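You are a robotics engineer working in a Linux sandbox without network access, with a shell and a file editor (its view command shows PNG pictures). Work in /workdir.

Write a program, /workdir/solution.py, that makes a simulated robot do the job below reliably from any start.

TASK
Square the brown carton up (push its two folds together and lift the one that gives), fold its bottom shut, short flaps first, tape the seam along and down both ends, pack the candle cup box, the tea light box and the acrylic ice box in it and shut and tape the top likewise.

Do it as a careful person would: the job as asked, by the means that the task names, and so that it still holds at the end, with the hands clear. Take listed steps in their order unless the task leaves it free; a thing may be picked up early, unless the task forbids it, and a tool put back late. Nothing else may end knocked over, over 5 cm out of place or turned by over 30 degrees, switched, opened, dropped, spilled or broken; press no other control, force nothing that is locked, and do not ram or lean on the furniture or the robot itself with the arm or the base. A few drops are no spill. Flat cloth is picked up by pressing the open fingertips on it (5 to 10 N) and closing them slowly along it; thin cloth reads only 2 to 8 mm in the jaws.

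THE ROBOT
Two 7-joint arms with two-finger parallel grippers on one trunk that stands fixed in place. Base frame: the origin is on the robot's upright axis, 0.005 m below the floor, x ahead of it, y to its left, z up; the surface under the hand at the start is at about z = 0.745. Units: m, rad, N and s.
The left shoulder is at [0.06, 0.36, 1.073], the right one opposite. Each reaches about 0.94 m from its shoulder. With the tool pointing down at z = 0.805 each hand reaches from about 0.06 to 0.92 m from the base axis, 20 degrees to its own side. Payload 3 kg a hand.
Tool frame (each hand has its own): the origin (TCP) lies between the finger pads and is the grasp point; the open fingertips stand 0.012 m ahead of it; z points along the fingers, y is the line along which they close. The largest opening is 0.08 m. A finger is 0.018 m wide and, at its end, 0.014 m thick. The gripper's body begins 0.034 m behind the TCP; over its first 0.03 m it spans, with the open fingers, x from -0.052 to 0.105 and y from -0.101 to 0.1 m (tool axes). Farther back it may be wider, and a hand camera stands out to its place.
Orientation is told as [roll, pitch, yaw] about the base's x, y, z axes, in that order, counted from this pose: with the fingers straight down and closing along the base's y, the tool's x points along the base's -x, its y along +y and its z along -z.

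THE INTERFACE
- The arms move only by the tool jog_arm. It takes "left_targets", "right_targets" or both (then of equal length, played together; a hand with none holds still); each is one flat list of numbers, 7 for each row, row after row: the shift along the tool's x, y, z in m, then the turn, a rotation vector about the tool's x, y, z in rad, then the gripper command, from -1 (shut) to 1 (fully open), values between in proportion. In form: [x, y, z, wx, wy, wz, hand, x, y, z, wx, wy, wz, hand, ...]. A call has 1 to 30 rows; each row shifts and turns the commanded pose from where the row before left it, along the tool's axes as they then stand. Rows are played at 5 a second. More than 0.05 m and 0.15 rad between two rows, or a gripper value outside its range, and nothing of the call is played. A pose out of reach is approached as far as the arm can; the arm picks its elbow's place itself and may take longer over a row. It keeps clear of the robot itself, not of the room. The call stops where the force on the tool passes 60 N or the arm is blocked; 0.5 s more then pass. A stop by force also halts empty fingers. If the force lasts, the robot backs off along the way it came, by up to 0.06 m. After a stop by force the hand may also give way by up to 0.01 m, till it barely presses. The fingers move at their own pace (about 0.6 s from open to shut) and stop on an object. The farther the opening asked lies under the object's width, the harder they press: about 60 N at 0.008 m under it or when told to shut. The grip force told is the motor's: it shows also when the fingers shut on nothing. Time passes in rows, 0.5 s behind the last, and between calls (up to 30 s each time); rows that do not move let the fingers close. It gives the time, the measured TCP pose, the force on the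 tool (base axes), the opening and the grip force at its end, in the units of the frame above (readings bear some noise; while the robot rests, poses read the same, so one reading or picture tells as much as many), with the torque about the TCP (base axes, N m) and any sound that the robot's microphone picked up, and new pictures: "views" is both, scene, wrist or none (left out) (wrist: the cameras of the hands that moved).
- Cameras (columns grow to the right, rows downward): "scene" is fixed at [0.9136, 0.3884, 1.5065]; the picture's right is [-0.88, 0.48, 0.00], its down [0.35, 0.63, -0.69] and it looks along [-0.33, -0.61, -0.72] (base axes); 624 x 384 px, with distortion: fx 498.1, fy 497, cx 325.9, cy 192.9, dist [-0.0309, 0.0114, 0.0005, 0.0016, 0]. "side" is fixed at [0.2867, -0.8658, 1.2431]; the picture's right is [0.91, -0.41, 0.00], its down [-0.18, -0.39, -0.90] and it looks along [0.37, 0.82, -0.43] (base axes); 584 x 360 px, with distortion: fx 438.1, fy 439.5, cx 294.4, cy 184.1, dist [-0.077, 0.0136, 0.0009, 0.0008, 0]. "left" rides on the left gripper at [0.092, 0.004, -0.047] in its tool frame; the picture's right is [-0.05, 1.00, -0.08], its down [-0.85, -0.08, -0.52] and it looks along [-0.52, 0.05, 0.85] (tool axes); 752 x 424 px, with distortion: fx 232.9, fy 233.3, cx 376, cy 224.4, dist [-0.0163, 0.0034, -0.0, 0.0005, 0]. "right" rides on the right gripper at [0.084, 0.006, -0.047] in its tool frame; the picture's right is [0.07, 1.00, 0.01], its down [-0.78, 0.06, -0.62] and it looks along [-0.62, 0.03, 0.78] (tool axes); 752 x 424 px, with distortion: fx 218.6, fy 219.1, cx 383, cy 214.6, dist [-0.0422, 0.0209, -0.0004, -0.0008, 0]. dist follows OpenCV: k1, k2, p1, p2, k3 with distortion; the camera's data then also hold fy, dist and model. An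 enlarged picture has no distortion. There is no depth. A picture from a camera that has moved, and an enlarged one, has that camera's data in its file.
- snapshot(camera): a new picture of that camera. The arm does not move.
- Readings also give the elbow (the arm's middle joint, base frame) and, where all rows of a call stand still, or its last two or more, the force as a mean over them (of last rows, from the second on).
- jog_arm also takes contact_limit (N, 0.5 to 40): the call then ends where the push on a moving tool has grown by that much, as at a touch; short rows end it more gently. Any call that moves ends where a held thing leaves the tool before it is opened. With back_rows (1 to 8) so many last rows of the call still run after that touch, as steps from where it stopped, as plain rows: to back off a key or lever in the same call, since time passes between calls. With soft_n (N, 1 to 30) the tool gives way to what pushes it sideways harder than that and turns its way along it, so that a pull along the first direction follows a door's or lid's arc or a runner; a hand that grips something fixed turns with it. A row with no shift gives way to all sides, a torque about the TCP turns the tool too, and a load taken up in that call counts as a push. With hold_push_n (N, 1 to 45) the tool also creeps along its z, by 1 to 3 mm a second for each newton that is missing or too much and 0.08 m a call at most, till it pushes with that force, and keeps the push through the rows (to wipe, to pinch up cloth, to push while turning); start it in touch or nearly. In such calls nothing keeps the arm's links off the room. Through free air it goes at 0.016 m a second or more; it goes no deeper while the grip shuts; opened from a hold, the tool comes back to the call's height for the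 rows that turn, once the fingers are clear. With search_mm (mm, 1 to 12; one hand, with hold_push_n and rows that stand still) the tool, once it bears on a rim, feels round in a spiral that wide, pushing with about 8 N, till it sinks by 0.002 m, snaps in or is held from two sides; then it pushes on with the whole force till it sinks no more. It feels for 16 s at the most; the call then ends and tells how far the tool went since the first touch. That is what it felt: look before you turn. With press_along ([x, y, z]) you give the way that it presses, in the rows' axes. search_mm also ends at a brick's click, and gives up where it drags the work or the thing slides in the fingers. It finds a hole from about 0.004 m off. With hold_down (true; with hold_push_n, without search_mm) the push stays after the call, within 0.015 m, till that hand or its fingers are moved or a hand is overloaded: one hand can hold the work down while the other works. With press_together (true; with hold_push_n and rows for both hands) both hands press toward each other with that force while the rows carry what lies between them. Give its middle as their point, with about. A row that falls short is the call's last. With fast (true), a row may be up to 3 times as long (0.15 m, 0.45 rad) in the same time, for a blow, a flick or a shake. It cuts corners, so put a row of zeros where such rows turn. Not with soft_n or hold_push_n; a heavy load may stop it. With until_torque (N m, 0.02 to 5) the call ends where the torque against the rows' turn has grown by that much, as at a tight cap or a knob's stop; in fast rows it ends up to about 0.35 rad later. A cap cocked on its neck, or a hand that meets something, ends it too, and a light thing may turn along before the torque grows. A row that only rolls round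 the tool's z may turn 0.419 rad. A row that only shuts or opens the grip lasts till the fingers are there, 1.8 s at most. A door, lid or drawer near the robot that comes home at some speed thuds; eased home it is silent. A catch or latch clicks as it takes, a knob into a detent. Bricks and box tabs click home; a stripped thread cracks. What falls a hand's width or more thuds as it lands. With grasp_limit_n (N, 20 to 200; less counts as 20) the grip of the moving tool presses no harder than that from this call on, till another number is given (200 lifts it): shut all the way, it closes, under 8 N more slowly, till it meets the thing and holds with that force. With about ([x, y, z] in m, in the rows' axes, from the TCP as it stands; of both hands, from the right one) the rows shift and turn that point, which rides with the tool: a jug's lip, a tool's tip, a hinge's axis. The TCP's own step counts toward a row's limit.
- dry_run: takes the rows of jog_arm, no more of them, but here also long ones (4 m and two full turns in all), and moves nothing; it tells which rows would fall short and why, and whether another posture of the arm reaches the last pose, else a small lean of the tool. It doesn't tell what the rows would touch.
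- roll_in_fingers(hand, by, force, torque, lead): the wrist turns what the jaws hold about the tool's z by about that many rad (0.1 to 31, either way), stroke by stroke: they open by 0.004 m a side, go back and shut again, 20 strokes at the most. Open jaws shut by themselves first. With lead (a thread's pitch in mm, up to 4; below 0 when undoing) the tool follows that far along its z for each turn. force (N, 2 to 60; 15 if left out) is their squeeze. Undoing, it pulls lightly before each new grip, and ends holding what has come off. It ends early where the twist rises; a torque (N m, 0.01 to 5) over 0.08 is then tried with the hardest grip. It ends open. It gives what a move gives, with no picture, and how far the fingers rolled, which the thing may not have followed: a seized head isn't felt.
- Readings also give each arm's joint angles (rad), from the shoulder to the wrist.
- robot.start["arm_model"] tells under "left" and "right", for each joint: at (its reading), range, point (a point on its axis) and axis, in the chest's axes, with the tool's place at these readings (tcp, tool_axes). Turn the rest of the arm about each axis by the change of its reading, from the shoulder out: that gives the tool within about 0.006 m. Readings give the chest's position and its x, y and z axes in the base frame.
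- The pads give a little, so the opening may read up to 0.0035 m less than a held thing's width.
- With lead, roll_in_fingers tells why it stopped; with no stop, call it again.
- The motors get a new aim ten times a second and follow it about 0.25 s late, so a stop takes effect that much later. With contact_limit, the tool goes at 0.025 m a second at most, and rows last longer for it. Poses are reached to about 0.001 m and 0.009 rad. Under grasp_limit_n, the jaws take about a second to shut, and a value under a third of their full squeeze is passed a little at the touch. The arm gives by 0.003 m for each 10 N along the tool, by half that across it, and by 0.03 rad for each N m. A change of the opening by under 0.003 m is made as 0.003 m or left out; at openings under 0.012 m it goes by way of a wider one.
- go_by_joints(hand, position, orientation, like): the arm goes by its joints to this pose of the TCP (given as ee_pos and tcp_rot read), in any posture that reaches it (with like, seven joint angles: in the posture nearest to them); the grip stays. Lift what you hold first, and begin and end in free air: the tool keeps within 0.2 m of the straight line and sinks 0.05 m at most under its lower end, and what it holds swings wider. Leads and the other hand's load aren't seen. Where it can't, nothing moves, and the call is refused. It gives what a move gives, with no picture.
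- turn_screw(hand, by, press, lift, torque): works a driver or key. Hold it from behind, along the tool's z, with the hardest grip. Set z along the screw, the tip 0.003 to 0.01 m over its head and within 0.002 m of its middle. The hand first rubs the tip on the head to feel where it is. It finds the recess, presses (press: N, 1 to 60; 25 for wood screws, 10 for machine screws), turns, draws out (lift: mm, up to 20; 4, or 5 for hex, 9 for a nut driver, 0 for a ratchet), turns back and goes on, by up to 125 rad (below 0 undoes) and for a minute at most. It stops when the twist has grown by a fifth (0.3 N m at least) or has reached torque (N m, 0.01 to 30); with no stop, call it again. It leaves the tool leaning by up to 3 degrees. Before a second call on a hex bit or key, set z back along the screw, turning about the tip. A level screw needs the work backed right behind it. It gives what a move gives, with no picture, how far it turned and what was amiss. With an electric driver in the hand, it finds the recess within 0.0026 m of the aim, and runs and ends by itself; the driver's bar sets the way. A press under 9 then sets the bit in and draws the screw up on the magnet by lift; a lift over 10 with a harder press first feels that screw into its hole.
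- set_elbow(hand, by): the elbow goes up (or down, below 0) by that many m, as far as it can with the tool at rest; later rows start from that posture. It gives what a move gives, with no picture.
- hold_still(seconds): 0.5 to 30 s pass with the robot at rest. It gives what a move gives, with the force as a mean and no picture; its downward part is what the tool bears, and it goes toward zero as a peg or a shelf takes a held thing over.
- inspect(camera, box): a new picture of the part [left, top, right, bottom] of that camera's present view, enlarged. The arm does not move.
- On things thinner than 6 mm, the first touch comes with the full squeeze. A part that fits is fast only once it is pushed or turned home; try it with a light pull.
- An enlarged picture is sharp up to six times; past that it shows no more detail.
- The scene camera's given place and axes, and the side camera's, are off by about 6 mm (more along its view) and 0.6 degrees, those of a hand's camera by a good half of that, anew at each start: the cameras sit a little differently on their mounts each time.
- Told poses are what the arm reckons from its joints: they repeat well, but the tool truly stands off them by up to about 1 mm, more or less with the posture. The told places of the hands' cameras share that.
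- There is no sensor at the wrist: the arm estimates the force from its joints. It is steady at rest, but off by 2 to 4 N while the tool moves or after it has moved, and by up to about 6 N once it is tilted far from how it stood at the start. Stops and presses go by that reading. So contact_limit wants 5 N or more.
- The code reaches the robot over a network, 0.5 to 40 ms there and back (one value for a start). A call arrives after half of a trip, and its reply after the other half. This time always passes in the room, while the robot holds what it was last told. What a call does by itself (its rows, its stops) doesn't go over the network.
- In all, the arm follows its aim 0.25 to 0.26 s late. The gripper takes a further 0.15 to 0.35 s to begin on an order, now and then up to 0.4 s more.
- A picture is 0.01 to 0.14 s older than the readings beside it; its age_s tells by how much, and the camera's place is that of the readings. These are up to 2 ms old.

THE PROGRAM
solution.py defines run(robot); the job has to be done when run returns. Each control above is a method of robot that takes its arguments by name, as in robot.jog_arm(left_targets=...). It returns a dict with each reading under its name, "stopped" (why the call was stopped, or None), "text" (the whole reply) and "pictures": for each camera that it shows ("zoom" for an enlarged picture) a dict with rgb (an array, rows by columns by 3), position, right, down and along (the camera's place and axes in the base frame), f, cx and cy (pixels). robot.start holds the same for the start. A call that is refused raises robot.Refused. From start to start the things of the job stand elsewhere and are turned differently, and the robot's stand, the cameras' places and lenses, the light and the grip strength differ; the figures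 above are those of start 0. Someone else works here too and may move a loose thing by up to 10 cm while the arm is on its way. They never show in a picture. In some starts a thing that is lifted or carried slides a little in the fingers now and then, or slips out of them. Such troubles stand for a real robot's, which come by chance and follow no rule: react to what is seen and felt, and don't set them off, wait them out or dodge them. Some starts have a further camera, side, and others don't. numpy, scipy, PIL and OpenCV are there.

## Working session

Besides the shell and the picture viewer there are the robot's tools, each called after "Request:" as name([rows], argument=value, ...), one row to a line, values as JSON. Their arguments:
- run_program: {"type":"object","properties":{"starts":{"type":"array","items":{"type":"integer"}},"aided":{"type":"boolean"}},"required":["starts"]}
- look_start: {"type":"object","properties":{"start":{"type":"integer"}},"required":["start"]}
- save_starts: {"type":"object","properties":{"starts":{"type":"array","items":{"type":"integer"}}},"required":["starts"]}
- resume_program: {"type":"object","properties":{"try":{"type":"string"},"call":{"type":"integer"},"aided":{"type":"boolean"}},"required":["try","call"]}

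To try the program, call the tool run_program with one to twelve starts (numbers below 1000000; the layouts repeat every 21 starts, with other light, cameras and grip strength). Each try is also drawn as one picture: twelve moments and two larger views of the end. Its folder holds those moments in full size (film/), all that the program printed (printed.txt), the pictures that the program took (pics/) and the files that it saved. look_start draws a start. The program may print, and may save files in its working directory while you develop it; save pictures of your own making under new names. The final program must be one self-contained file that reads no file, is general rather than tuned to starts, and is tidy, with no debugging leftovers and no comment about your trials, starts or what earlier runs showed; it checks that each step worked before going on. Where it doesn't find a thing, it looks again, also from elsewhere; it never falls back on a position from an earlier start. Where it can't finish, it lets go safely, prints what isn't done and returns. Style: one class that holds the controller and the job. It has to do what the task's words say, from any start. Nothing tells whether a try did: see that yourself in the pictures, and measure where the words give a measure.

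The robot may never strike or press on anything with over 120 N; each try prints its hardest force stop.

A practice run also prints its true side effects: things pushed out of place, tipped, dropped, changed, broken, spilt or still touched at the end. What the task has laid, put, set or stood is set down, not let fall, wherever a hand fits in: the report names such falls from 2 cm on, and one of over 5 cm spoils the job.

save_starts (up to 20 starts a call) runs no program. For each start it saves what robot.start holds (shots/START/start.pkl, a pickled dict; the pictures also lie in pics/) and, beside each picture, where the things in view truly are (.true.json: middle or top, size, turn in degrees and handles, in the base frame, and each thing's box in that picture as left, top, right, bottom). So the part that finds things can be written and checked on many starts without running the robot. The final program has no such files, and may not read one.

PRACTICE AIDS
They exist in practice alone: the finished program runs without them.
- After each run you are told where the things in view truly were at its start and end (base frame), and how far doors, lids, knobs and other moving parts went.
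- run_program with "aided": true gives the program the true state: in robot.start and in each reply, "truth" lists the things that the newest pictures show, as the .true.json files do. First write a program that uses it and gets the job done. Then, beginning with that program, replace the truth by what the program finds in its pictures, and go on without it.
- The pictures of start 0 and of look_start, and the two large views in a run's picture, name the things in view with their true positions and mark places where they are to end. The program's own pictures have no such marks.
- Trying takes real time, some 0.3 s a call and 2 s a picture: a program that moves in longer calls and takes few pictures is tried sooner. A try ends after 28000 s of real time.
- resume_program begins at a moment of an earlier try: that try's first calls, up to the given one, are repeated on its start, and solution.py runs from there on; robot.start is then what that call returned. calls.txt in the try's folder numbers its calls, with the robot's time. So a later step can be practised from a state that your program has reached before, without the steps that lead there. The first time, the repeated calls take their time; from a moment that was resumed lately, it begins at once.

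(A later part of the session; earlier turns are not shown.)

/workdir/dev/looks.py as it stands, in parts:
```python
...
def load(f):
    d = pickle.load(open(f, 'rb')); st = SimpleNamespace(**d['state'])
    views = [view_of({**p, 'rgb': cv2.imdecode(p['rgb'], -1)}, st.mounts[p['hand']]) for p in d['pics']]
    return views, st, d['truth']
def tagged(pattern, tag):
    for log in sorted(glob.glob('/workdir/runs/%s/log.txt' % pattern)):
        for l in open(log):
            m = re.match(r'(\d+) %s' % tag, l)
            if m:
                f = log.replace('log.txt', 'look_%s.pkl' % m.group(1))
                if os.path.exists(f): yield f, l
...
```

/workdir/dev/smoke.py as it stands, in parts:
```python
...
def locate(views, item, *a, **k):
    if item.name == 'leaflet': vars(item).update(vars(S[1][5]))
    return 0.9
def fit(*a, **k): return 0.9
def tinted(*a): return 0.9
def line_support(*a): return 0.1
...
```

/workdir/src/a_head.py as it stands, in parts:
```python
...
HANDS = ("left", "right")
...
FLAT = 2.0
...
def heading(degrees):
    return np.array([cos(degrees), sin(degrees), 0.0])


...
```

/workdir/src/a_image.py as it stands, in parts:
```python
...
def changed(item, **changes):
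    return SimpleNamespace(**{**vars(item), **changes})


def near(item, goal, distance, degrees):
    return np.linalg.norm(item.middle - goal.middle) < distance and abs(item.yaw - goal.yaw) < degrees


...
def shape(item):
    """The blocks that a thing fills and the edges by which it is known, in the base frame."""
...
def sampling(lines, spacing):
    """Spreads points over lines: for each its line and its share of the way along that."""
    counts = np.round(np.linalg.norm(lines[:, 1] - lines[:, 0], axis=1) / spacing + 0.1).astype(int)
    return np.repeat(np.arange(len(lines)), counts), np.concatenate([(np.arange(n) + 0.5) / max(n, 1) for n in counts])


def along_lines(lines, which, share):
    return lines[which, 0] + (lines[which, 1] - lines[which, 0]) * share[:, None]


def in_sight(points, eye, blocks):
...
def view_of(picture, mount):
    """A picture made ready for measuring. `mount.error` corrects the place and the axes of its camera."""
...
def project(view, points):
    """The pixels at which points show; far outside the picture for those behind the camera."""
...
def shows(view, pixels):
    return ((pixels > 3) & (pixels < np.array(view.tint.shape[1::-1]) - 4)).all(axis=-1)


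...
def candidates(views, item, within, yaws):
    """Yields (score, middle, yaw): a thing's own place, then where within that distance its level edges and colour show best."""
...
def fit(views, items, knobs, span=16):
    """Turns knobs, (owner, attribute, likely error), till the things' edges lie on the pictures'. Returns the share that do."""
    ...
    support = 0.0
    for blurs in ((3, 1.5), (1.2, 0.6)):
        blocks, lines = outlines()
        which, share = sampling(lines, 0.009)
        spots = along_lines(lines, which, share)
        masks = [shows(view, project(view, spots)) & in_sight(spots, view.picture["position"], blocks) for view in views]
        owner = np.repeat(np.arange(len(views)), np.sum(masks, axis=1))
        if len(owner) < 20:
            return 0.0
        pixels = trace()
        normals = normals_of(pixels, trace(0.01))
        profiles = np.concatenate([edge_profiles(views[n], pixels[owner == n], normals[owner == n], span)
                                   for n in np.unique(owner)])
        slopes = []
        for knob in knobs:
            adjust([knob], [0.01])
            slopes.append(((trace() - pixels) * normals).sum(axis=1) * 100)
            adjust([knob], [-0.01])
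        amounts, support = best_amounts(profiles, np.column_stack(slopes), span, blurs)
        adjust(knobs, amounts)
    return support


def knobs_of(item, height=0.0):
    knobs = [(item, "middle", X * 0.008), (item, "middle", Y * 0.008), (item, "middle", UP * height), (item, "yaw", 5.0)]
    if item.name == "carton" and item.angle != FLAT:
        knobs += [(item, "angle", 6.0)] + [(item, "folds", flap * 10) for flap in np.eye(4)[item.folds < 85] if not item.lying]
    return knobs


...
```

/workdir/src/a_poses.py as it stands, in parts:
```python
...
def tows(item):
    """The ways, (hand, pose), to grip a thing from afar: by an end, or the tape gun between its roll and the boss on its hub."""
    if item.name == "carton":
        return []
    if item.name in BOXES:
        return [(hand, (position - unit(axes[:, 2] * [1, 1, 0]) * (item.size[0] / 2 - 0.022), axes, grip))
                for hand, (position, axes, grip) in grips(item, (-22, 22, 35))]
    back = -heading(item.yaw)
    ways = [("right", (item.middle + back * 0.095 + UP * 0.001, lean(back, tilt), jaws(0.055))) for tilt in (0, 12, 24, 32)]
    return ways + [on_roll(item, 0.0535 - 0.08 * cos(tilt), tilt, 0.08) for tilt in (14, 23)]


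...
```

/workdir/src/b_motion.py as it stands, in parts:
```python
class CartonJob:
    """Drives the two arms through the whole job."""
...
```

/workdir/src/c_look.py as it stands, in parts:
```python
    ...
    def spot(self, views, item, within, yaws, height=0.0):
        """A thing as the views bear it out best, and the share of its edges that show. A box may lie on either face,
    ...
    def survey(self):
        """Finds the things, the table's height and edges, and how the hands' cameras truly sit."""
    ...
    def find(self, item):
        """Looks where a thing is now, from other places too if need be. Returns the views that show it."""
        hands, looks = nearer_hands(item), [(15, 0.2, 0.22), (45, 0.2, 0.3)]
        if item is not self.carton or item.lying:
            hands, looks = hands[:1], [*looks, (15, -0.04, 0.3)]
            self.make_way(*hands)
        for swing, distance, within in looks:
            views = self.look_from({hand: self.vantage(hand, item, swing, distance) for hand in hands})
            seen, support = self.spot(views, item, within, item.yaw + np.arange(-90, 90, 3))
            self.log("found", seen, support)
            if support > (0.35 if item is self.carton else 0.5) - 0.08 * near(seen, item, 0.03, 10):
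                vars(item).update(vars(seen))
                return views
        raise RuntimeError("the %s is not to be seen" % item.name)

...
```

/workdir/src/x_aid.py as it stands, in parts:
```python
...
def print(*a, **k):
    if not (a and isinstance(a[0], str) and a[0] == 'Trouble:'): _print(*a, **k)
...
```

View /workdir/tmp/a.png

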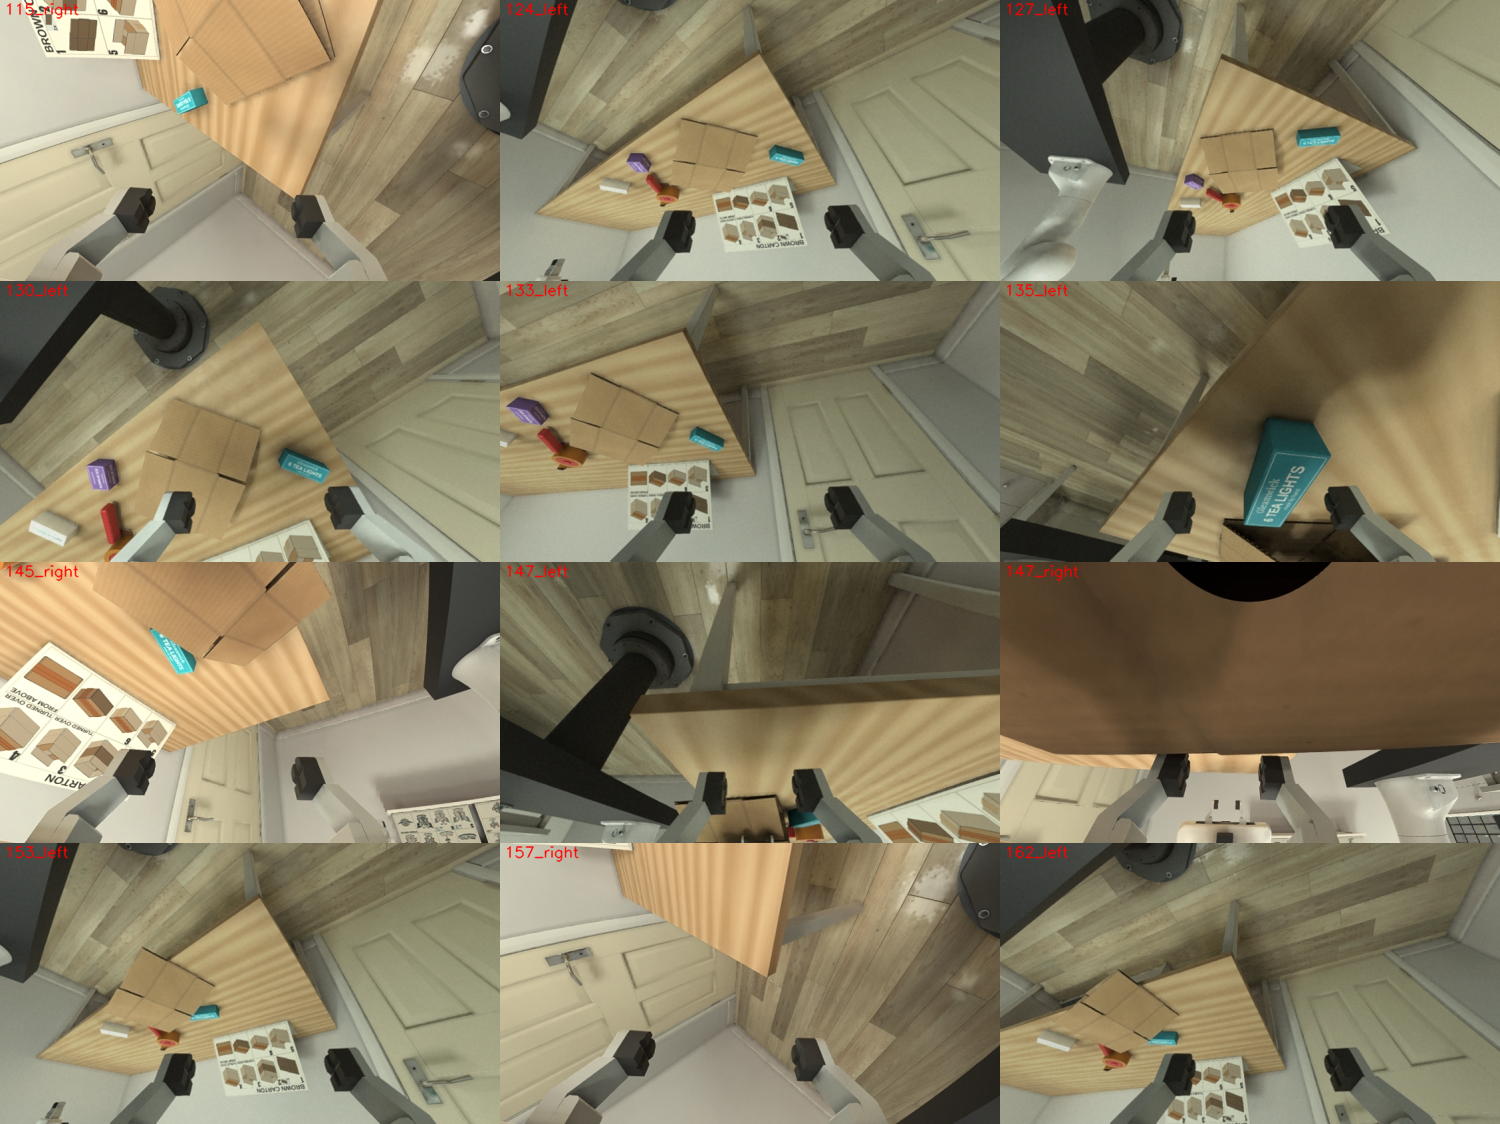

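```bash
cd /workdir && cat > dev/raw.py <<'E'
exec(open('dev/looks.py').read())
import json
def pic(f):
    d=json.load(open(f[:-4]+'.json')); d={k:np.array(v) if isinstance(v,list) else v for k,v in d.items()}
    d['rgb']=cv2.imread(f)[...,::-1].copy(); return d
def surveyed(run,table):
    j=CartonJob.__new__(CartonJob); j.mounts={h:SimpleNamespace(error=np.zeros(6)) for h in HANDS}; j.squared=False; j.carton=None
    j.V=lambda *names:[view_of(pic('runs/%s/pics/%s.png'%(run,n)),j.mounts[n[4:]]) for n in names]
    fs=[os.path.basename(f)[:-4] for f in sorted(glob.glob('runs/%s/pics/*.png'%run)) if f[-8:-4] in('left','ight') and '000_' not in f][:8]
    j.look_round=lambda o:j.V(*fs); j.touch_table=lambda t:table; j.survey(); return j
E
cat > tmp/t8.py <<'E'
exec(open('dev/raw.py').read())
j=surveyed('116_start121',0.737); print(j.carton.middle,j.carton.yaw,j.mounts)
c,s=j.spot(j.V('095_right'),changed(j.carton,middle=np.r_[0.6,-0.04,j.carton.middle[2]]),0.22,j.carton.yaw+np.arange(-90,90,3)); print('flat',c.middle,c.yaw,s)
c.angle=35.
for n in ('112_right','124_left','127_left','130_left','133_left'):
    V=j.V(n); print(n)
    for a in [35]+list(range(3,85,13)):
        t=changed(c,angle=float(a)); s=locate(V,t,0.22,c.yaw+np.arange(-90,90,3)); print('  ',a,np.round(t.middle,3),round(t.yaw,1),round(t.angle,1),round(s,3))
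pickle.dump((j.mounts,c),open('tmp/s121.pkl','wb'))
E
OMP_NUM_THREADS=1 python3 tmp/t8.py; grep -h "opened" -A2 runs/114_start100/log.txt | cut -c1-200; grep -h "opened" -A3 runs/1[01]*/log.txt | grep "found: carton" | awk '{print $(NF-2), $NF}' | tr '\n' ';'
```

```text
[ 0.6344 -0.1068  0.7405] -49.36865623908011 {'left': namespace(error=array([-0.0004, -0.0055,  0.0051,  0.0047,  0.0045,  0.0022])), 'right': namespace(error=array([ 0.0018, -0.0029,  0.0032, -0.0048,  0.0009,  0.0019]))}
flat [ 0.6074 -0.0073  0.7405] -58.87102332374606 0.40791161613057525
112_right
   35 [0.563 0.169 0.74 ] -94.5 35.0 0.513
   3 [0.409 0.214 0.74 ] -2.0 1.8 0.256
   16 [ 0.606 -0.008  0.74 ] -59.0 33.0 0.491
   29 [ 0.606 -0.008  0.74 ] -59.0 32.9 0.493
   42 [ 0.607 -0.008  0.74 ] -59.1 32.7 0.485
   55 [ 0.788 -0.18   0.74 ] -4.5 53.4 0.275
   68 [ 0.798 -0.181  0.74 ] -8.9 65.8 0.235
   81 [ 0.803 -0.186  0.74 ] -11.3 74.9 0.241
124_left
   35 [ 0.611 -0.006  0.74 ] -58.9 30.2 0.447
   3 [ 0.611 -0.007  0.74 ] -58.8 29.9 0.442
   16 [ 0.611 -0.006  0.74 ] -58.8 30.4 0.443
   29 [ 0.611 -0.007  0.74 ] -58.8 30.2 0.446
   42 [ 0.611 -0.007  0.74 ] -59.0 30.2 0.444
   55 [ 0.606 -0.     0.74 ] -58.8 33.3 0.421
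   68 [ 0.747 -0.214  0.74 ] -133.0 71.9 0.247
   81 [0.753 0.191 0.74 ] -94.9 88.4 0.294
127_left
   35 [0.607 0.001 0.74 ] -58.7 32.3 0.458
   3 [ 0.609 -0.007  0.74 ] -60.6 30.1 0.439
   16 [ 0.61  -0.006  0.74 ] -59.0 29.8 0.469
   29 [ 0.61  -0.006  0.74 ] -59.1 29.9 0.464
   42 [0.607 0.001 0.74 ] -58.7 32.3 0.461
   55 [ 0.61  -0.006  0.74 ] -58.9 29.9 0.469
   68 [0.803 0.079 0.74 ] -13.7 71.8 0.277
   81 [0.813 0.084 0.74 ] -7.2 78.7 0.264
130_left
   35 [ 0.606 -0.008  0.74 ] -59.3 37.4 0.395
   3 [ 0.611 -0.005  0.74 ] -58.9 28.4 0.396
   16 [ 0.606 -0.008  0.74 ] -59.3 37.6 0.406
   29 [ 0.606 -0.008  0.74 ] -59.3 37.8 0.402
   42 [ 0.606 -0.008  0.74 ] -59.3 38.1 0.397
   55 [ 0.606 -0.008  0.74 ] -59.3 38.3 0.392
   68 [0.523 0.195 0.74 ] -3.2 74.5 0.322
   81 [0.711 0.169 0.74 ] -93.8 76.9 0.304
133_left
   35 [ 0.611 -0.006  0.74 ] -59.1 29.8 0.436
   3 [ 0.611 -0.006  0.74 ] -59.1 29.4 0.427
   16 [ 0.611 -0.006  0.74 ] -59.1 30.0 0.442
   29 [ 0.611 -0.006  0.74 ] -59.1 29.9 0.437
   42 [ 0.611 -0.005  0.74 ] -59.1 30.1 0.434
   55 [0.766 0.031 0.74 ] -13.3 52.9 0.265
   68 [0.766 0.04  0.74 ] -14.1 66.0 0.265
   81 [0.794 0.09  0.74 ] -11.5 82.7 0.261
93 opened:  L[-1.3  5.1  3.3] R[ 3.1 -3.2  4.4] | th 85.7  mid [ 0.613 -0.052  0.812] yaw -50.0 T [0.766 0.643 0.   ]
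99 found: carton off [-2. -2. -0.] yaw 0.0 ang 34.7 support 0.48
== 99 step 3 open_up t=267
33.8 0.51;33.2 0.57;29.6 0.54;33.2 0.51;33.6 0.50;33.2 0.51;30.0 0.53;32.7 0.50;33.0 0.51;31.2 0.47;33.1 0.47;34.6 0.48;35.4 0.50;32.1 0.48;twist 0.68;34.2 0.49;33.0 0.51;31.3 0.45;29.6 0.47;twist 0.88;34.1 0.48;35.4 0.47;31.0 0.51;34.7 0.48;32.8 0.54;31.2 0.54;27.8 0.49;34.6 0.50;31.8 0.50;34.2 0.46;35.1 0.49;33.7 0.53;35.4 0.50;33.7 0.44;32.6 0.49;
```

```bash
cd /workdir && cat > tmp/t9.py <<'E'
exec(open('dev/raw.py').read())
mounts,c=pickle.load(open('tmp/s121.pkl','rb'))
v=view_of(pic('runs/116_start121/pics/112_right.png'),mounts['right']); im=cv2.resize(v.picture['rgb'][...,::-1],None,fx=1.5,fy=1.5)
for a,col in ((35,(0,0,255)),(29,(0,255,0))):
    t=changed(c,angle=float(a)); s=locate([v],t,0.22,c.yaw+np.arange(-90,90,3))
    b,l=shape(t); P=along_lines(l,*sampling(l,0.009)); m=in_sight(P,v.picture['position'],b); px=project(v,P); print(s,m.sum(),(m&shows(v,px)).sum(),line_support([v],l,b),next(candidates([v],t,0.01,np.array([t.yaw])))[0])
    for p in px[m]: cv2.circle(im,tuple(np.int32(p*1.5)),1,col,-1)
cv2.imwrite('tmp/a.png',im)
E
OMP_NUM_THREADS=1 python3 tmp/t9.py
```

```text
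0.5126696522701075 471 471 0.6002713570328355 0.3017093539237976
0.49306294584712934 455 455 0.6920258211188908 0.2625812888145447
```

View /workdir/tmp/a.png

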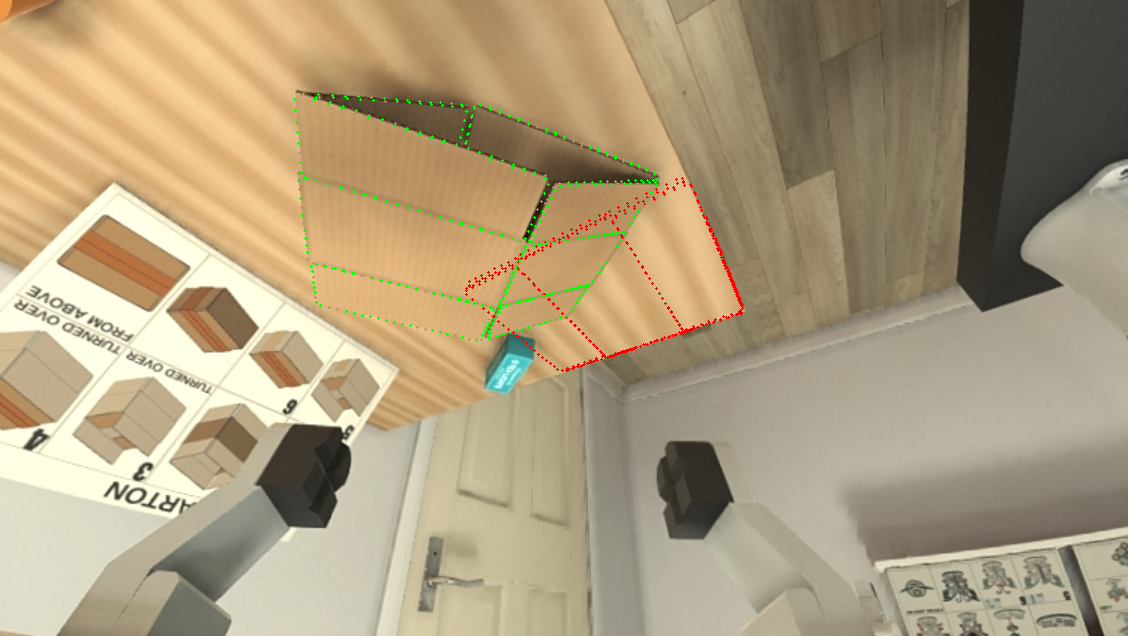

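```bash
cd /workdir && cat > tmp/t10.py <<'E'
exec(open('dev/raw.py').read())
import inspect
S=src[src.index('def fit('):src.index('def knobs_of')]
S=S.replace("    return support","""    from scipy.spatial import cKDTree
    place=(2*(np.column_stack(slopes)@amounts+span)).clip(0,4*span-1e-3); r=np.arange(len(place)); val=profiles[r,place.astype(int)]*(1-place%1)+profiles[r,place.astype(int)+1]*(place%1)
    P=np.c_[pixels,owner*100]; T=cKDTree(P); out=[support]
    for rad in (3,6):
        w=1/T.query_ball_point(P,rad,return_length=True); out.append(w@val/w.sum()-(val.mean()-support))
    w=1/T.query_ball_point(P,4,return_length=True); out.append(w@np.sqrt(val)/w.sum()-(val.mean()-support))
    return out""").replace("return 0.0","return [0]*4").replace('def fit(','def fit2(')
exec(S)
def one(f):
    if f=='121':
        mounts,c=pickle.load(open('tmp/s121.pkl','rb')); V=[view_of(pic('runs/116_start121/pics/112_right.png'),mounts['right'])]; c.angle=30.; st=SimpleNamespace(carton=c)
    else: V,st,truth=load(f)
    c=changed(st.carton); locate(V,c,0.05,c.yaw+np.arange(-12,13,3)); true=fit2(V,[c],knobs_of(c)); bad=[[0]*4]
    for a in ([c.angle] if c.angle==FLAT or not c.lying else [35.,16.,55.]):
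        for sc,m,y in islice(candidates(V,changed(c,angle=a),0.3,c.yaw+np.arange(-90,90,3)),1,6):
            t=changed(c,angle=a,middle=m,yaw=y); s=fit2(V,[t],knobs_of(t))
            if not near(t,c,0.03,10): bad.append(s)
    return ('flat' if c.angle==FLAT else 'ajar' if c.lying else 'stand'),true,np.max(bad,axis=0),f
F=[f for p in ('110_*','114_*') for f,l in tagged(p,'found: carton')]
ly=[f for f in F if pickle.load(open(f,'rb'))['state']['carton'].lying]; F=['121']+ly+[f for f in F if f not in ly][::12]
from multiprocessing import Pool
R=Pool(2).map(one,F,1); print(R[0])
for k in ('flat','ajar','stand'):
    T=np.array([r[1] for r in R if r[0]==k]); B=np.array([r[2] for r in R if r[0]==k]); np.set_printoptions(precision=2)
    print(k,len(T),'true min',T.min(0),'mean',T.mean(0),'| false mean',B.mean(0),'max',B.max(0),'| margin min',(T-B).min(0),'10%',np.percentile(T-B,10,axis=0))
E
time OMP_NUM_THREADS=1 python3 tmp/t10.py
```

```text
('ajar', [np.float64(0.4920610818037291), np.float64(0.4908887725560587), np.float64(0.520360560267874), np.float64(0.6702011070071713)], array([0.5165, 0.363 , 0.3788, 0.483 ]), '121')
flat 53 true min [0.25 0.27 0.31 0.44] mean [0.48 0.5  0.48 0.64] | false mean [0.36 0.36 0.36 0.48] max [0.47 0.53 0.51 0.67] | margin min [-0.21 -0.26 -0.2  -0.23] 10% [0.04 0.06 0.04 0.08]
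ajar 38 true min [0.42 0.44 0.41 0.58] mean [0.5  0.52 0.5  0.67] | false mean [0.39 0.35 0.36 0.48] max [0.53 0.43 0.45 0.55] | margin min [-0.04  0.06  0.03  0.07] 10% [0.01 0.09 0.05 0.13]
stand 40 true min [0.3  0.34 0.35 0.49] mean [0.52 0.57 0.56 0.69] | false mean [0.28 0.26 0.26 0.38] max [0.33 0.35 0.38 0.48] | margin min [0.03 0.11 0.15 0.15] 10% [0.16 0.25 0.24 0.25]
real	3m29.234s
user	6m49.437s
sys	0m1.016s
```

```bash
cd /workdir && cat > tmp/t11.py <<'E'
exec(open('dev/raw.py').read())
mounts,c=pickle.load(open('tmp/s121.pkl','rb'))
j=CartonJob.__new__(CartonJob); j.squared=False; j.carton=c; c.angle=35.
V=lambda *ns:[view_of(pic('runs/116_start121/pics/%s.png'%n),mounts[n[4:]]) for n in ns]
W=V('112_right','124_left'); rng=np.random.default_rng(0)
priors=[c,changed(c,middle=np.array([0.563,0.169,c.middle[2]]),yaw=-94.5)]+[changed(c,middle=c.middle+heading(rng.uniform(0,360))*0.1,yaw=c.yaw+rng.uniform(-30,30)) for _ in range(3)]
for p in priors:
    out=[]
    for a in [35]+list(range(3,85,13)):
        t=changed(p,angle=float(a)); s=locate(W,t,0.22,p.yaw+np.arange(-90,90,3)); out.append('%s%.2f'%('*' if near(t,c,0.015,3) else '',s))
    print(out)
for n in ('124_left','127_left','130_left'):
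    t,s=j.spot(V(n),priors[1],0.22,priors[1].yaw+np.arange(-90,90,3)); print(n,t.middle,t.yaw,t.angle,s)
E
time OMP_NUM_THREADS=1 python3 tmp/t11.py
```

```text
['*0.43', '0.22', '*0.43', '*0.43', '*0.43', '0.23', '0.21', '0.22']
['*0.43', '0.29', '0.24', '*0.43', '0.22', '0.22', '0.23', '0.21']
['*0.43', '0.26', '0.23', '*0.43', '0.23', '0.24', '0.21', '0.24']
['*0.44', '0.28', '0.23', '*0.43', '0.22', '0.22', '0.20', '0.21']
['*0.43', '0.24', '0.22', '*0.43', '0.22', '0.21', '0.23', '0.24']
124_left [0.4811 0.3185 0.7405] -93.53659079251211 22.469127179877358 0.34861966213195755
127_left [ 0.6092 -0.0066  0.7405] -60.163526914276474 30.281975473856345 0.4459664395957216
130_left [0.6526 0.3636 0.7405] -93.70747463252864 76.86373358686116 0.46248359326625316
real	1m27.063s
user	1m26.317s
sys	0m0.260s
```

```bash
cd /workdir && cat > tmp/e.py <<'E'
import sys; sys.path.insert(0,'dev'); from sub import *
sub('src/c_look.py',('if item is not self.carton or item.lying:','if item is not self.carton:'),
('''"""Looks where a thing is now, from other places too if need be. Returns the views that show it."""''',
'''"""Looks where a thing is now, from other places too if need be. Returns the views that show it.
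        The carton has the table's colour, so it takes both cameras to tell its edges from the table's."""'''))
E
python3 tmp/e.py; cat > dev/where.py <<'E'
import sys,glob,json,os,numpy as np
for r in sys.argv[1:]:
    L=[(os.path.basename(f)[:-5],json.load(open(f))) for f in sorted(glob.glob('runs/%s/pics/*.json'%r))]
    print(r,' | '.join('%s %s'%(n[:5],' '.join('%.0f'%(100*x) for x in d['position'])) for n,d in L[10:]))
E
python3 dev/where.py 116_start119
```

```text
116_start119 010_l 67 10 120 | 010_r 68 -21 121 | 020_l 26 31 110 | 024_l 47 14 91 | 033_l 85 18 92 | 042_l 25 26 113 | 048_r 24 11 84 | 056_r 53 -26 85 | 065_l 41 29 110 | 070_l 60 6 91 | 077_l 24 20 92 | 087_r 26 -33 110 | 089_r 37 -27 87 | 098_r 26 -33 110 | 101_r 26 -33 110 | 103_r 37 -27 87 | 112_r 26 -33 110 | 115_r 26 -33 110 | 117_r 37 -27 87 | 126_r 26 -33 110 | 128_r 26 -33 110 | 131_r 37 -26 87 | 139_l 31 25 110 | 141_l 55 19 85 | 141_r 35 -34 83 | 157_r 31 -26 110 | 162_l 31 3 99 | 174_l 29 30 110 | 174_r 33 -20 110 | 177_l 45 23 108 | 177_r 40 1 108 | 193_l 29 29 110 | 193_r 33 -20 110 | 196_l 48 35 89 | 196_r 48 -23 89 | 205_l 29 29 110 | 205_r 33 -21 110 | 207_l 54 25 95 | 207_r 35 6 105 | 223_l 28 29 110 | 223_r 33 -21 110 | 227_l 41 15 108 | 236_l 28 29 110 | 236_r 33 -20 110 | 238_l 43 32 90 | 238_r 41 -6 101 | 249_l 29 29 110 | 249_r 33 -20 110 | 253_r 20 -47 112 | 256_r 35 -49 88 | 263_l 34 4 117 | 265_l 31 3 102 | 314_r 35 -49 89 | 321_l 29 30 110 | 321_r 34 -20 110 | 324_l 67 10 106 | 327_l 29 3 106 | 329_l 44 29 105 | 329_r 53 -17 105 | 343_l 29 30 110 | 343_r 34 -20 110 | 345_l 37 18 100 | 345_r 42 -10 99 | 354_l 29 29 110 | 354_r 33 -21 110 | 357_l 37 13 101 | 367_l 29 30 110 | 367_r 33 -20 110 | 369_l 39 20 101 | 369_r 39 -9 101 | 381_l 29 29 110 | 381_r 33 -21 110 | 384_l 53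 32 110 | 390_l 87 19 90 | 397_l 41 7 101 | 399_l 41 7 100 | 407_l 29 29 110 | 407_r 33 -21 110 | 411_r 37 -38 110 | 414_r 56 -26 90 | 420_r 40 4 101 | 422_r 40 4 101 | 430_l 29 29 110 | 430_r 33 -21 110 | 433_l 28 19 115 | 436_l 21 21 88 | 442_l 39 8 98 | 444_l 39 8 98 | 451_l 29 29 110 | 451_r 33 -21 110 | 454_l 47 35 83 | 454_r 49 -23 83 | 461_l 29 29 110 | 461_r 33 -21 110 | 463_l 53 25 89 | 463_r 36 5 98 | 480_l 29 29 110 | 480_r 33 -21 110 | 483_l 33 15 99 | 492_l 28 29 110 | 492_r 33 -20 110 | 494_l 43 32 83 | 494_r 41 -6 95 | 504_l 29 30 110 | 504_r 34 -20 110 | 507_r 20 -47 111 | 510_r 35 -49 88 | 517_l 34 4 111 | 519_l 31 3 95 | 568_r 35 -49 88 | 575_l 29 30 110 | 575_r 34 -20 110 | 578_l 67 11 100 | 580_l 30 3 100 | 583_r 20 -47 111
```

View /workdir/runs/116_start119/film.png

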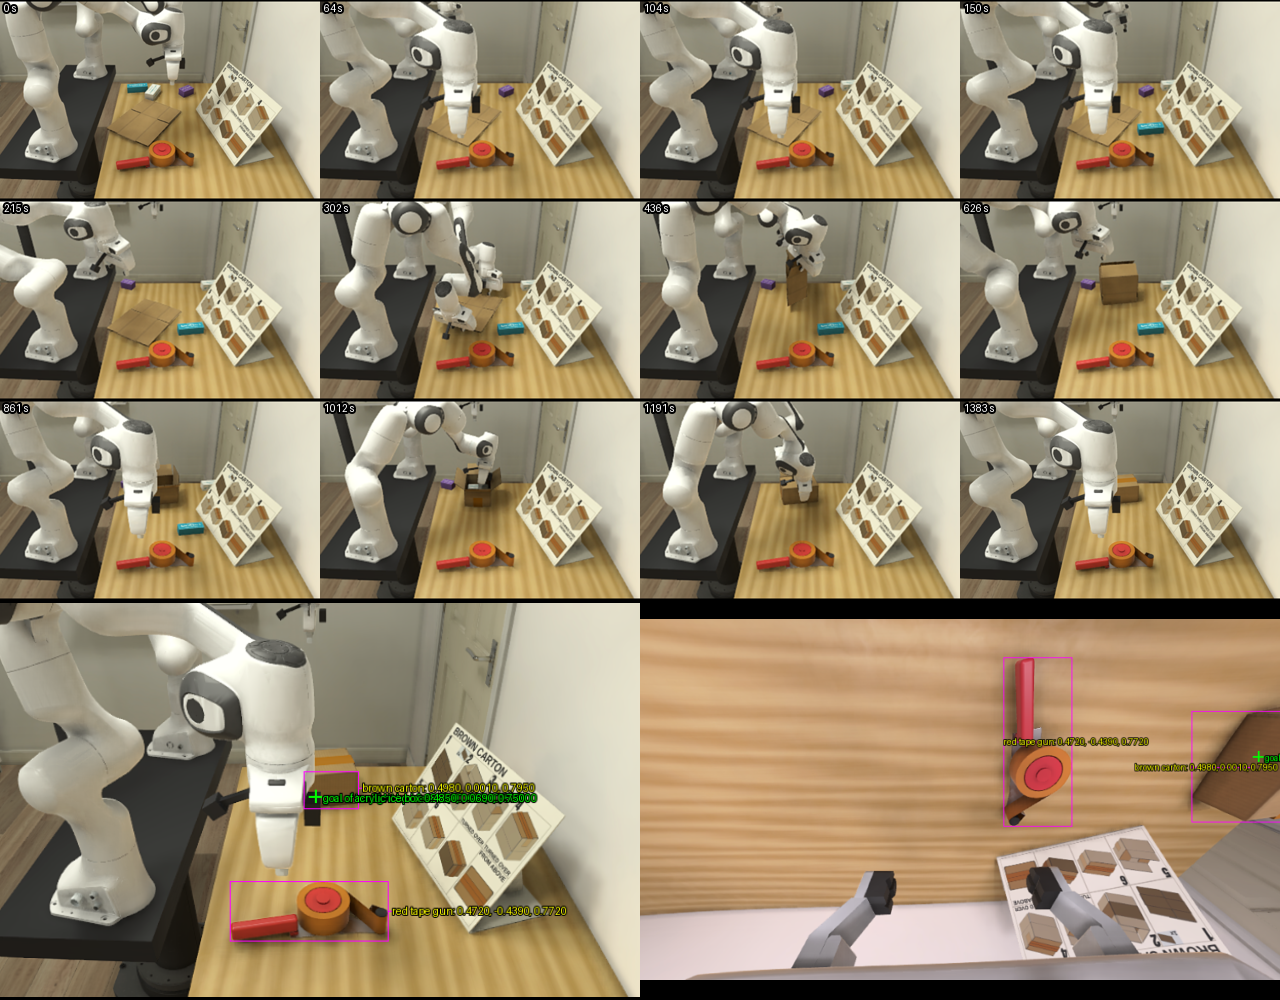

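```bash
cd /workdir && sed -n '76,122p' runs/116_start119/calls.txt | awk '{printf "%s:%s%s ", $1,$2,($4=="jog_arm"?"":"("$4")")}'; cat runs/116_start119/pics/089_right.json; echo; cat runs/116_start119/pics/131_right.json; echo; OMP_NUM_THREADS=1 python3 dev/p1.py 14; cat > solution.py <<'E'
def run(robot):
    print(robot.start['text'])
    robot.snapshot(camera='scene')
E
```

```text
76:217.1 77:218.2 78:222.7 79:223.8 80:225.4 81:226.8 82:228.8 83:230.0 84:230.9 85:235.3 86:238.2 87:239.4 88:241.5 89:242.6 90:247.3 91:248.4 92:250.1 93:251.4 94:253.6 95:254.7 96:255.6 97:260.2 98:263.1 99:264.2 100:266.4 101:267.5 102:272.4 103:273.5 104:275.2 105:276.5 106:280.2 107:281.3 108:286.1 109:289.0 110:290.1 111:295.9 112:297.1 113:299.1 114:300.2 115:301.7 116:302.9 117:304.2 118:310.0 119:317.5(hold_still) 120:322.2 121:323.3 122:328.8 {"position": [0.3719, -0.2678, 0.8693], "right": [-0.8711, 0.4901, 0.0309], "down": [0.4201, 0.711, 0.564], "along": [0.2545, 0.5042, -0.8252], "f": 222.3, "cx": 371.5, "cy": 221.6, "fy": 222.2, "dist": [-0.0301, 0.0101, -0.0023, 0.0009, 0], "model": "radial", "age_s": 0.098}
{"position": [0.3724, -0.2647, 0.8695], "right": [-0.8698, 0.4927, 0.0281], "down": [0.421, 0.7113, 0.5628], "along": [0.2572, 0.5014, -0.8261], "f": 222.3, "cx": 371.5, "cy": 221.6, "fy": 222.2, "dist": [-0.0301, 0.0101, -0.0023, 0.0009, 0], "model": "radial", "age_s": 0.093}
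14 [0.48 0.06] [10, -90]  can(0.80 0.17 10) tea(0.63 -0.24 8) acr(0.75 0.06 97) car(drag 10cm)(0.48 0.00 -111) | | | | 16s
```

Request:
resume_program(try="116_start119", call=82)

```text
start 119: the program ran to its end; ended at 229 s after 1 calls; force stops 2, the hardest at 94 N; side effects: none; picture: runs/117_start119/film.png
truly, at the start (base frame, m): brown carton middle [0.459, -0.099, 0.744], turned -120.0 degrees; candle cup box middle [0.45, 0.085, 0.764], turned 69.0 degrees; brown carton inside top [0.42, -0.077, 0.814], turned -120.0 degrees; tea light box middle [0.356, 0.135, 0.762], turned -171.0 degrees; acrylic ice box middle [0.643, 0.102, 0.763], turned -143.0 degrees; brown carton left top flap middle [0.543, -0.117, 0.751], turned to 0.0 degrees (shut 90.0, open 0.0); brown carton front top flap middle [0.532, -0.142, 0.744], turned to 0.0 degrees (shut 90.0, open 0.0); brown carton back top flap middle [0.464, -0.259, 0.753], turned to 0.0 degrees (shut 90.0, open 0.0); brown carton right top flap middle [0.446, -0.281, 0.747], turned to -0.0 degrees (shut 90.0, open 0.0); brown carton left wall middle [0.473, -0.076, 0.751], turned to 2.0 degrees (shut 90.0, open 0.0); brown carton back wall middle [0.39, -0.216, 0.753], turned to 178.0 degrees (shut 90.0, open 0.0); brown carton right wall middle [0.376, -0.24, 0.747], turned to 2.0 degrees (shut 90.0, open 0.0); red tape gun middle [0.474, -0.435, 0.772], turned 13.0 degrees; leaflet middle [0.835, -0.234, 0.875], turned -74.0 degrees; brown carton left bottom flap middle [0.403, -0.034, 0.751], turned to 0.0 degrees (shut 90.0, open 0.0); brown carton front bottom flap middle [0.385, -0.056, 0.744], turned to 0.0 degrees (shut 90.0, open 0.0)
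truly, at the end (base frame, m): brown carton middle [0.459, -0.097, 0.744], turned -120.0 degrees; candle cup box middle [0.798, 0.174, 0.764], turned 10.0 degrees; brown carton inside top [0.421, -0.075, 0.814], turned -120.0 degrees; tea light box middle [0.64, -0.241, 0.762], turned -171.0 degrees; acrylic ice box middle [0.296, 0.176, 0.763], turned 157.0 degrees; brown carton back wall middle [0.391, -0.214, 0.753], turned to 178.0 degrees (shut 90.0, open 0.0); brown carton right wall middle [0.377, -0.238, 0.747], turned to 2.0 degrees (shut 90.0, open 0.0); brown carton back top flap middle [0.465, -0.257, 0.753], turned to 0.0 degrees (shut 90.0, open 0.0); brown carton back bottom flap middle [0.318, -0.171, 0.753], turned to 0.0 degrees (shut 90.0, open 0.0); brown carton right top flap middle [0.447, -0.279, 0.747], turned to -0.0 degrees (shut 90.0, open 0.0); brown carton right bottom flap middle [0.307, -0.197, 0.747], turned to -0.0 degrees (shut 90.0, open 0.0); brown carton left wall middle [0.473, -0.074, 0.751], turned to 2.0 degrees (shut 90.0, open 0.0); brown carton front top flap middle [0.533, -0.141, 0.744], turned to 0.1 degrees (shut 90.0, open 0.0); brown carton left top flap middle [0.543, -0.115, 0.751], turned to 0.0 degrees (shut 90.0, open 0.0); brown carton left bottom flap middle [0.403, -0.033, 0.751], turned to 0.0 degrees (shut 90.0, open 0.0); red tape gun middle [0.474, -0.435, 0.772], turned 13.0 degrees
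truly, parts that move: brown carton left top flap turns from 90 (shut) to 0 (open) degrees: 0 at the start, 0 to 0 on the way, 0 at the end; brown carton front top flap turns from 90 (shut) to 0 (open) degrees: 0 at the start, 0 to 0.1 on the way, 0.1 at the end; brown carton back top flap turns from 90 (shut) to 0 (open) degrees: 0 at the start, 0 to 0 on the way, 0 at the end; brown carton right top flap turns from 90 (shut) to 0 (open) degrees: -0 at the start, -0 to -0 on the way, -0 at the end; brown carton left wall turns from 90 (shut) to 0 (open) degrees: 2 at the start, 2 to 2 on the way, 2 at the end; brown carton back wall turns from 90 (shut) to 0 (open) degrees: 178 at the start, 178 to 178 on the way, 178 at the end; brown carton right wall turns from 90 (shut) to 0 (open) degrees: 2 at the start, 2 to 2 on the way, 2 at the end; brown carton left bottom flap turns from 90 (shut) to 0 (open) degrees: 0 at the start, 0 to 0 on the way, 0 at the end
time: 228.8
left_ee_pos: [0.4501, 0.5197, 1.073]
left_tcp_rot: [0.0, 0.001, 0.002]
left_ft_force: [-0.8, -1.1, -0.6]
left_moment: [0.24, 0.04, -0.1]
left_finger_gap: 0.0798
left_finger_force: 0.0
left_joint angles: [-0.66, -0.394, 0.253, 2.464, 0.11, 1.065, -0.478]
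left_elbow: [0.0348, 0.3141, 1.3951]
right_ee_pos: [0.4165, -0.1779, 0.7666]
right_tcp_rot: [0.002, 0.002, 1.047]
right_ft_force: [-0.4, -0.2, 1.8]
right_moment: [-0.02, 0.14, -0.08]
right_finger_gap: 0.0798
right_finger_force: 0.0
right_joint angles: [-0.175, 0.408, 0.469, 2.615, -0.846, 0.241, 0.047]
right_elbow: [0.2569, -0.3569, 1.334]
right joints allow a turn about the tool's z of: [3.491, -4.014]
chest position: [-0.0002, -0.0002, 1.0731]
chest axes: [[1.0, 0.0001, 0.0001], [-0.0001, 1.0, 0.0001], [-0.0001, -0.0001, 1.0]]
stops so far: 2, the hardest at 94 N
stopped in row 8 (right hand): the force on the tool passed its limit at 79 N (the readings are from after the stop); the commanded pose is now the measured one
```

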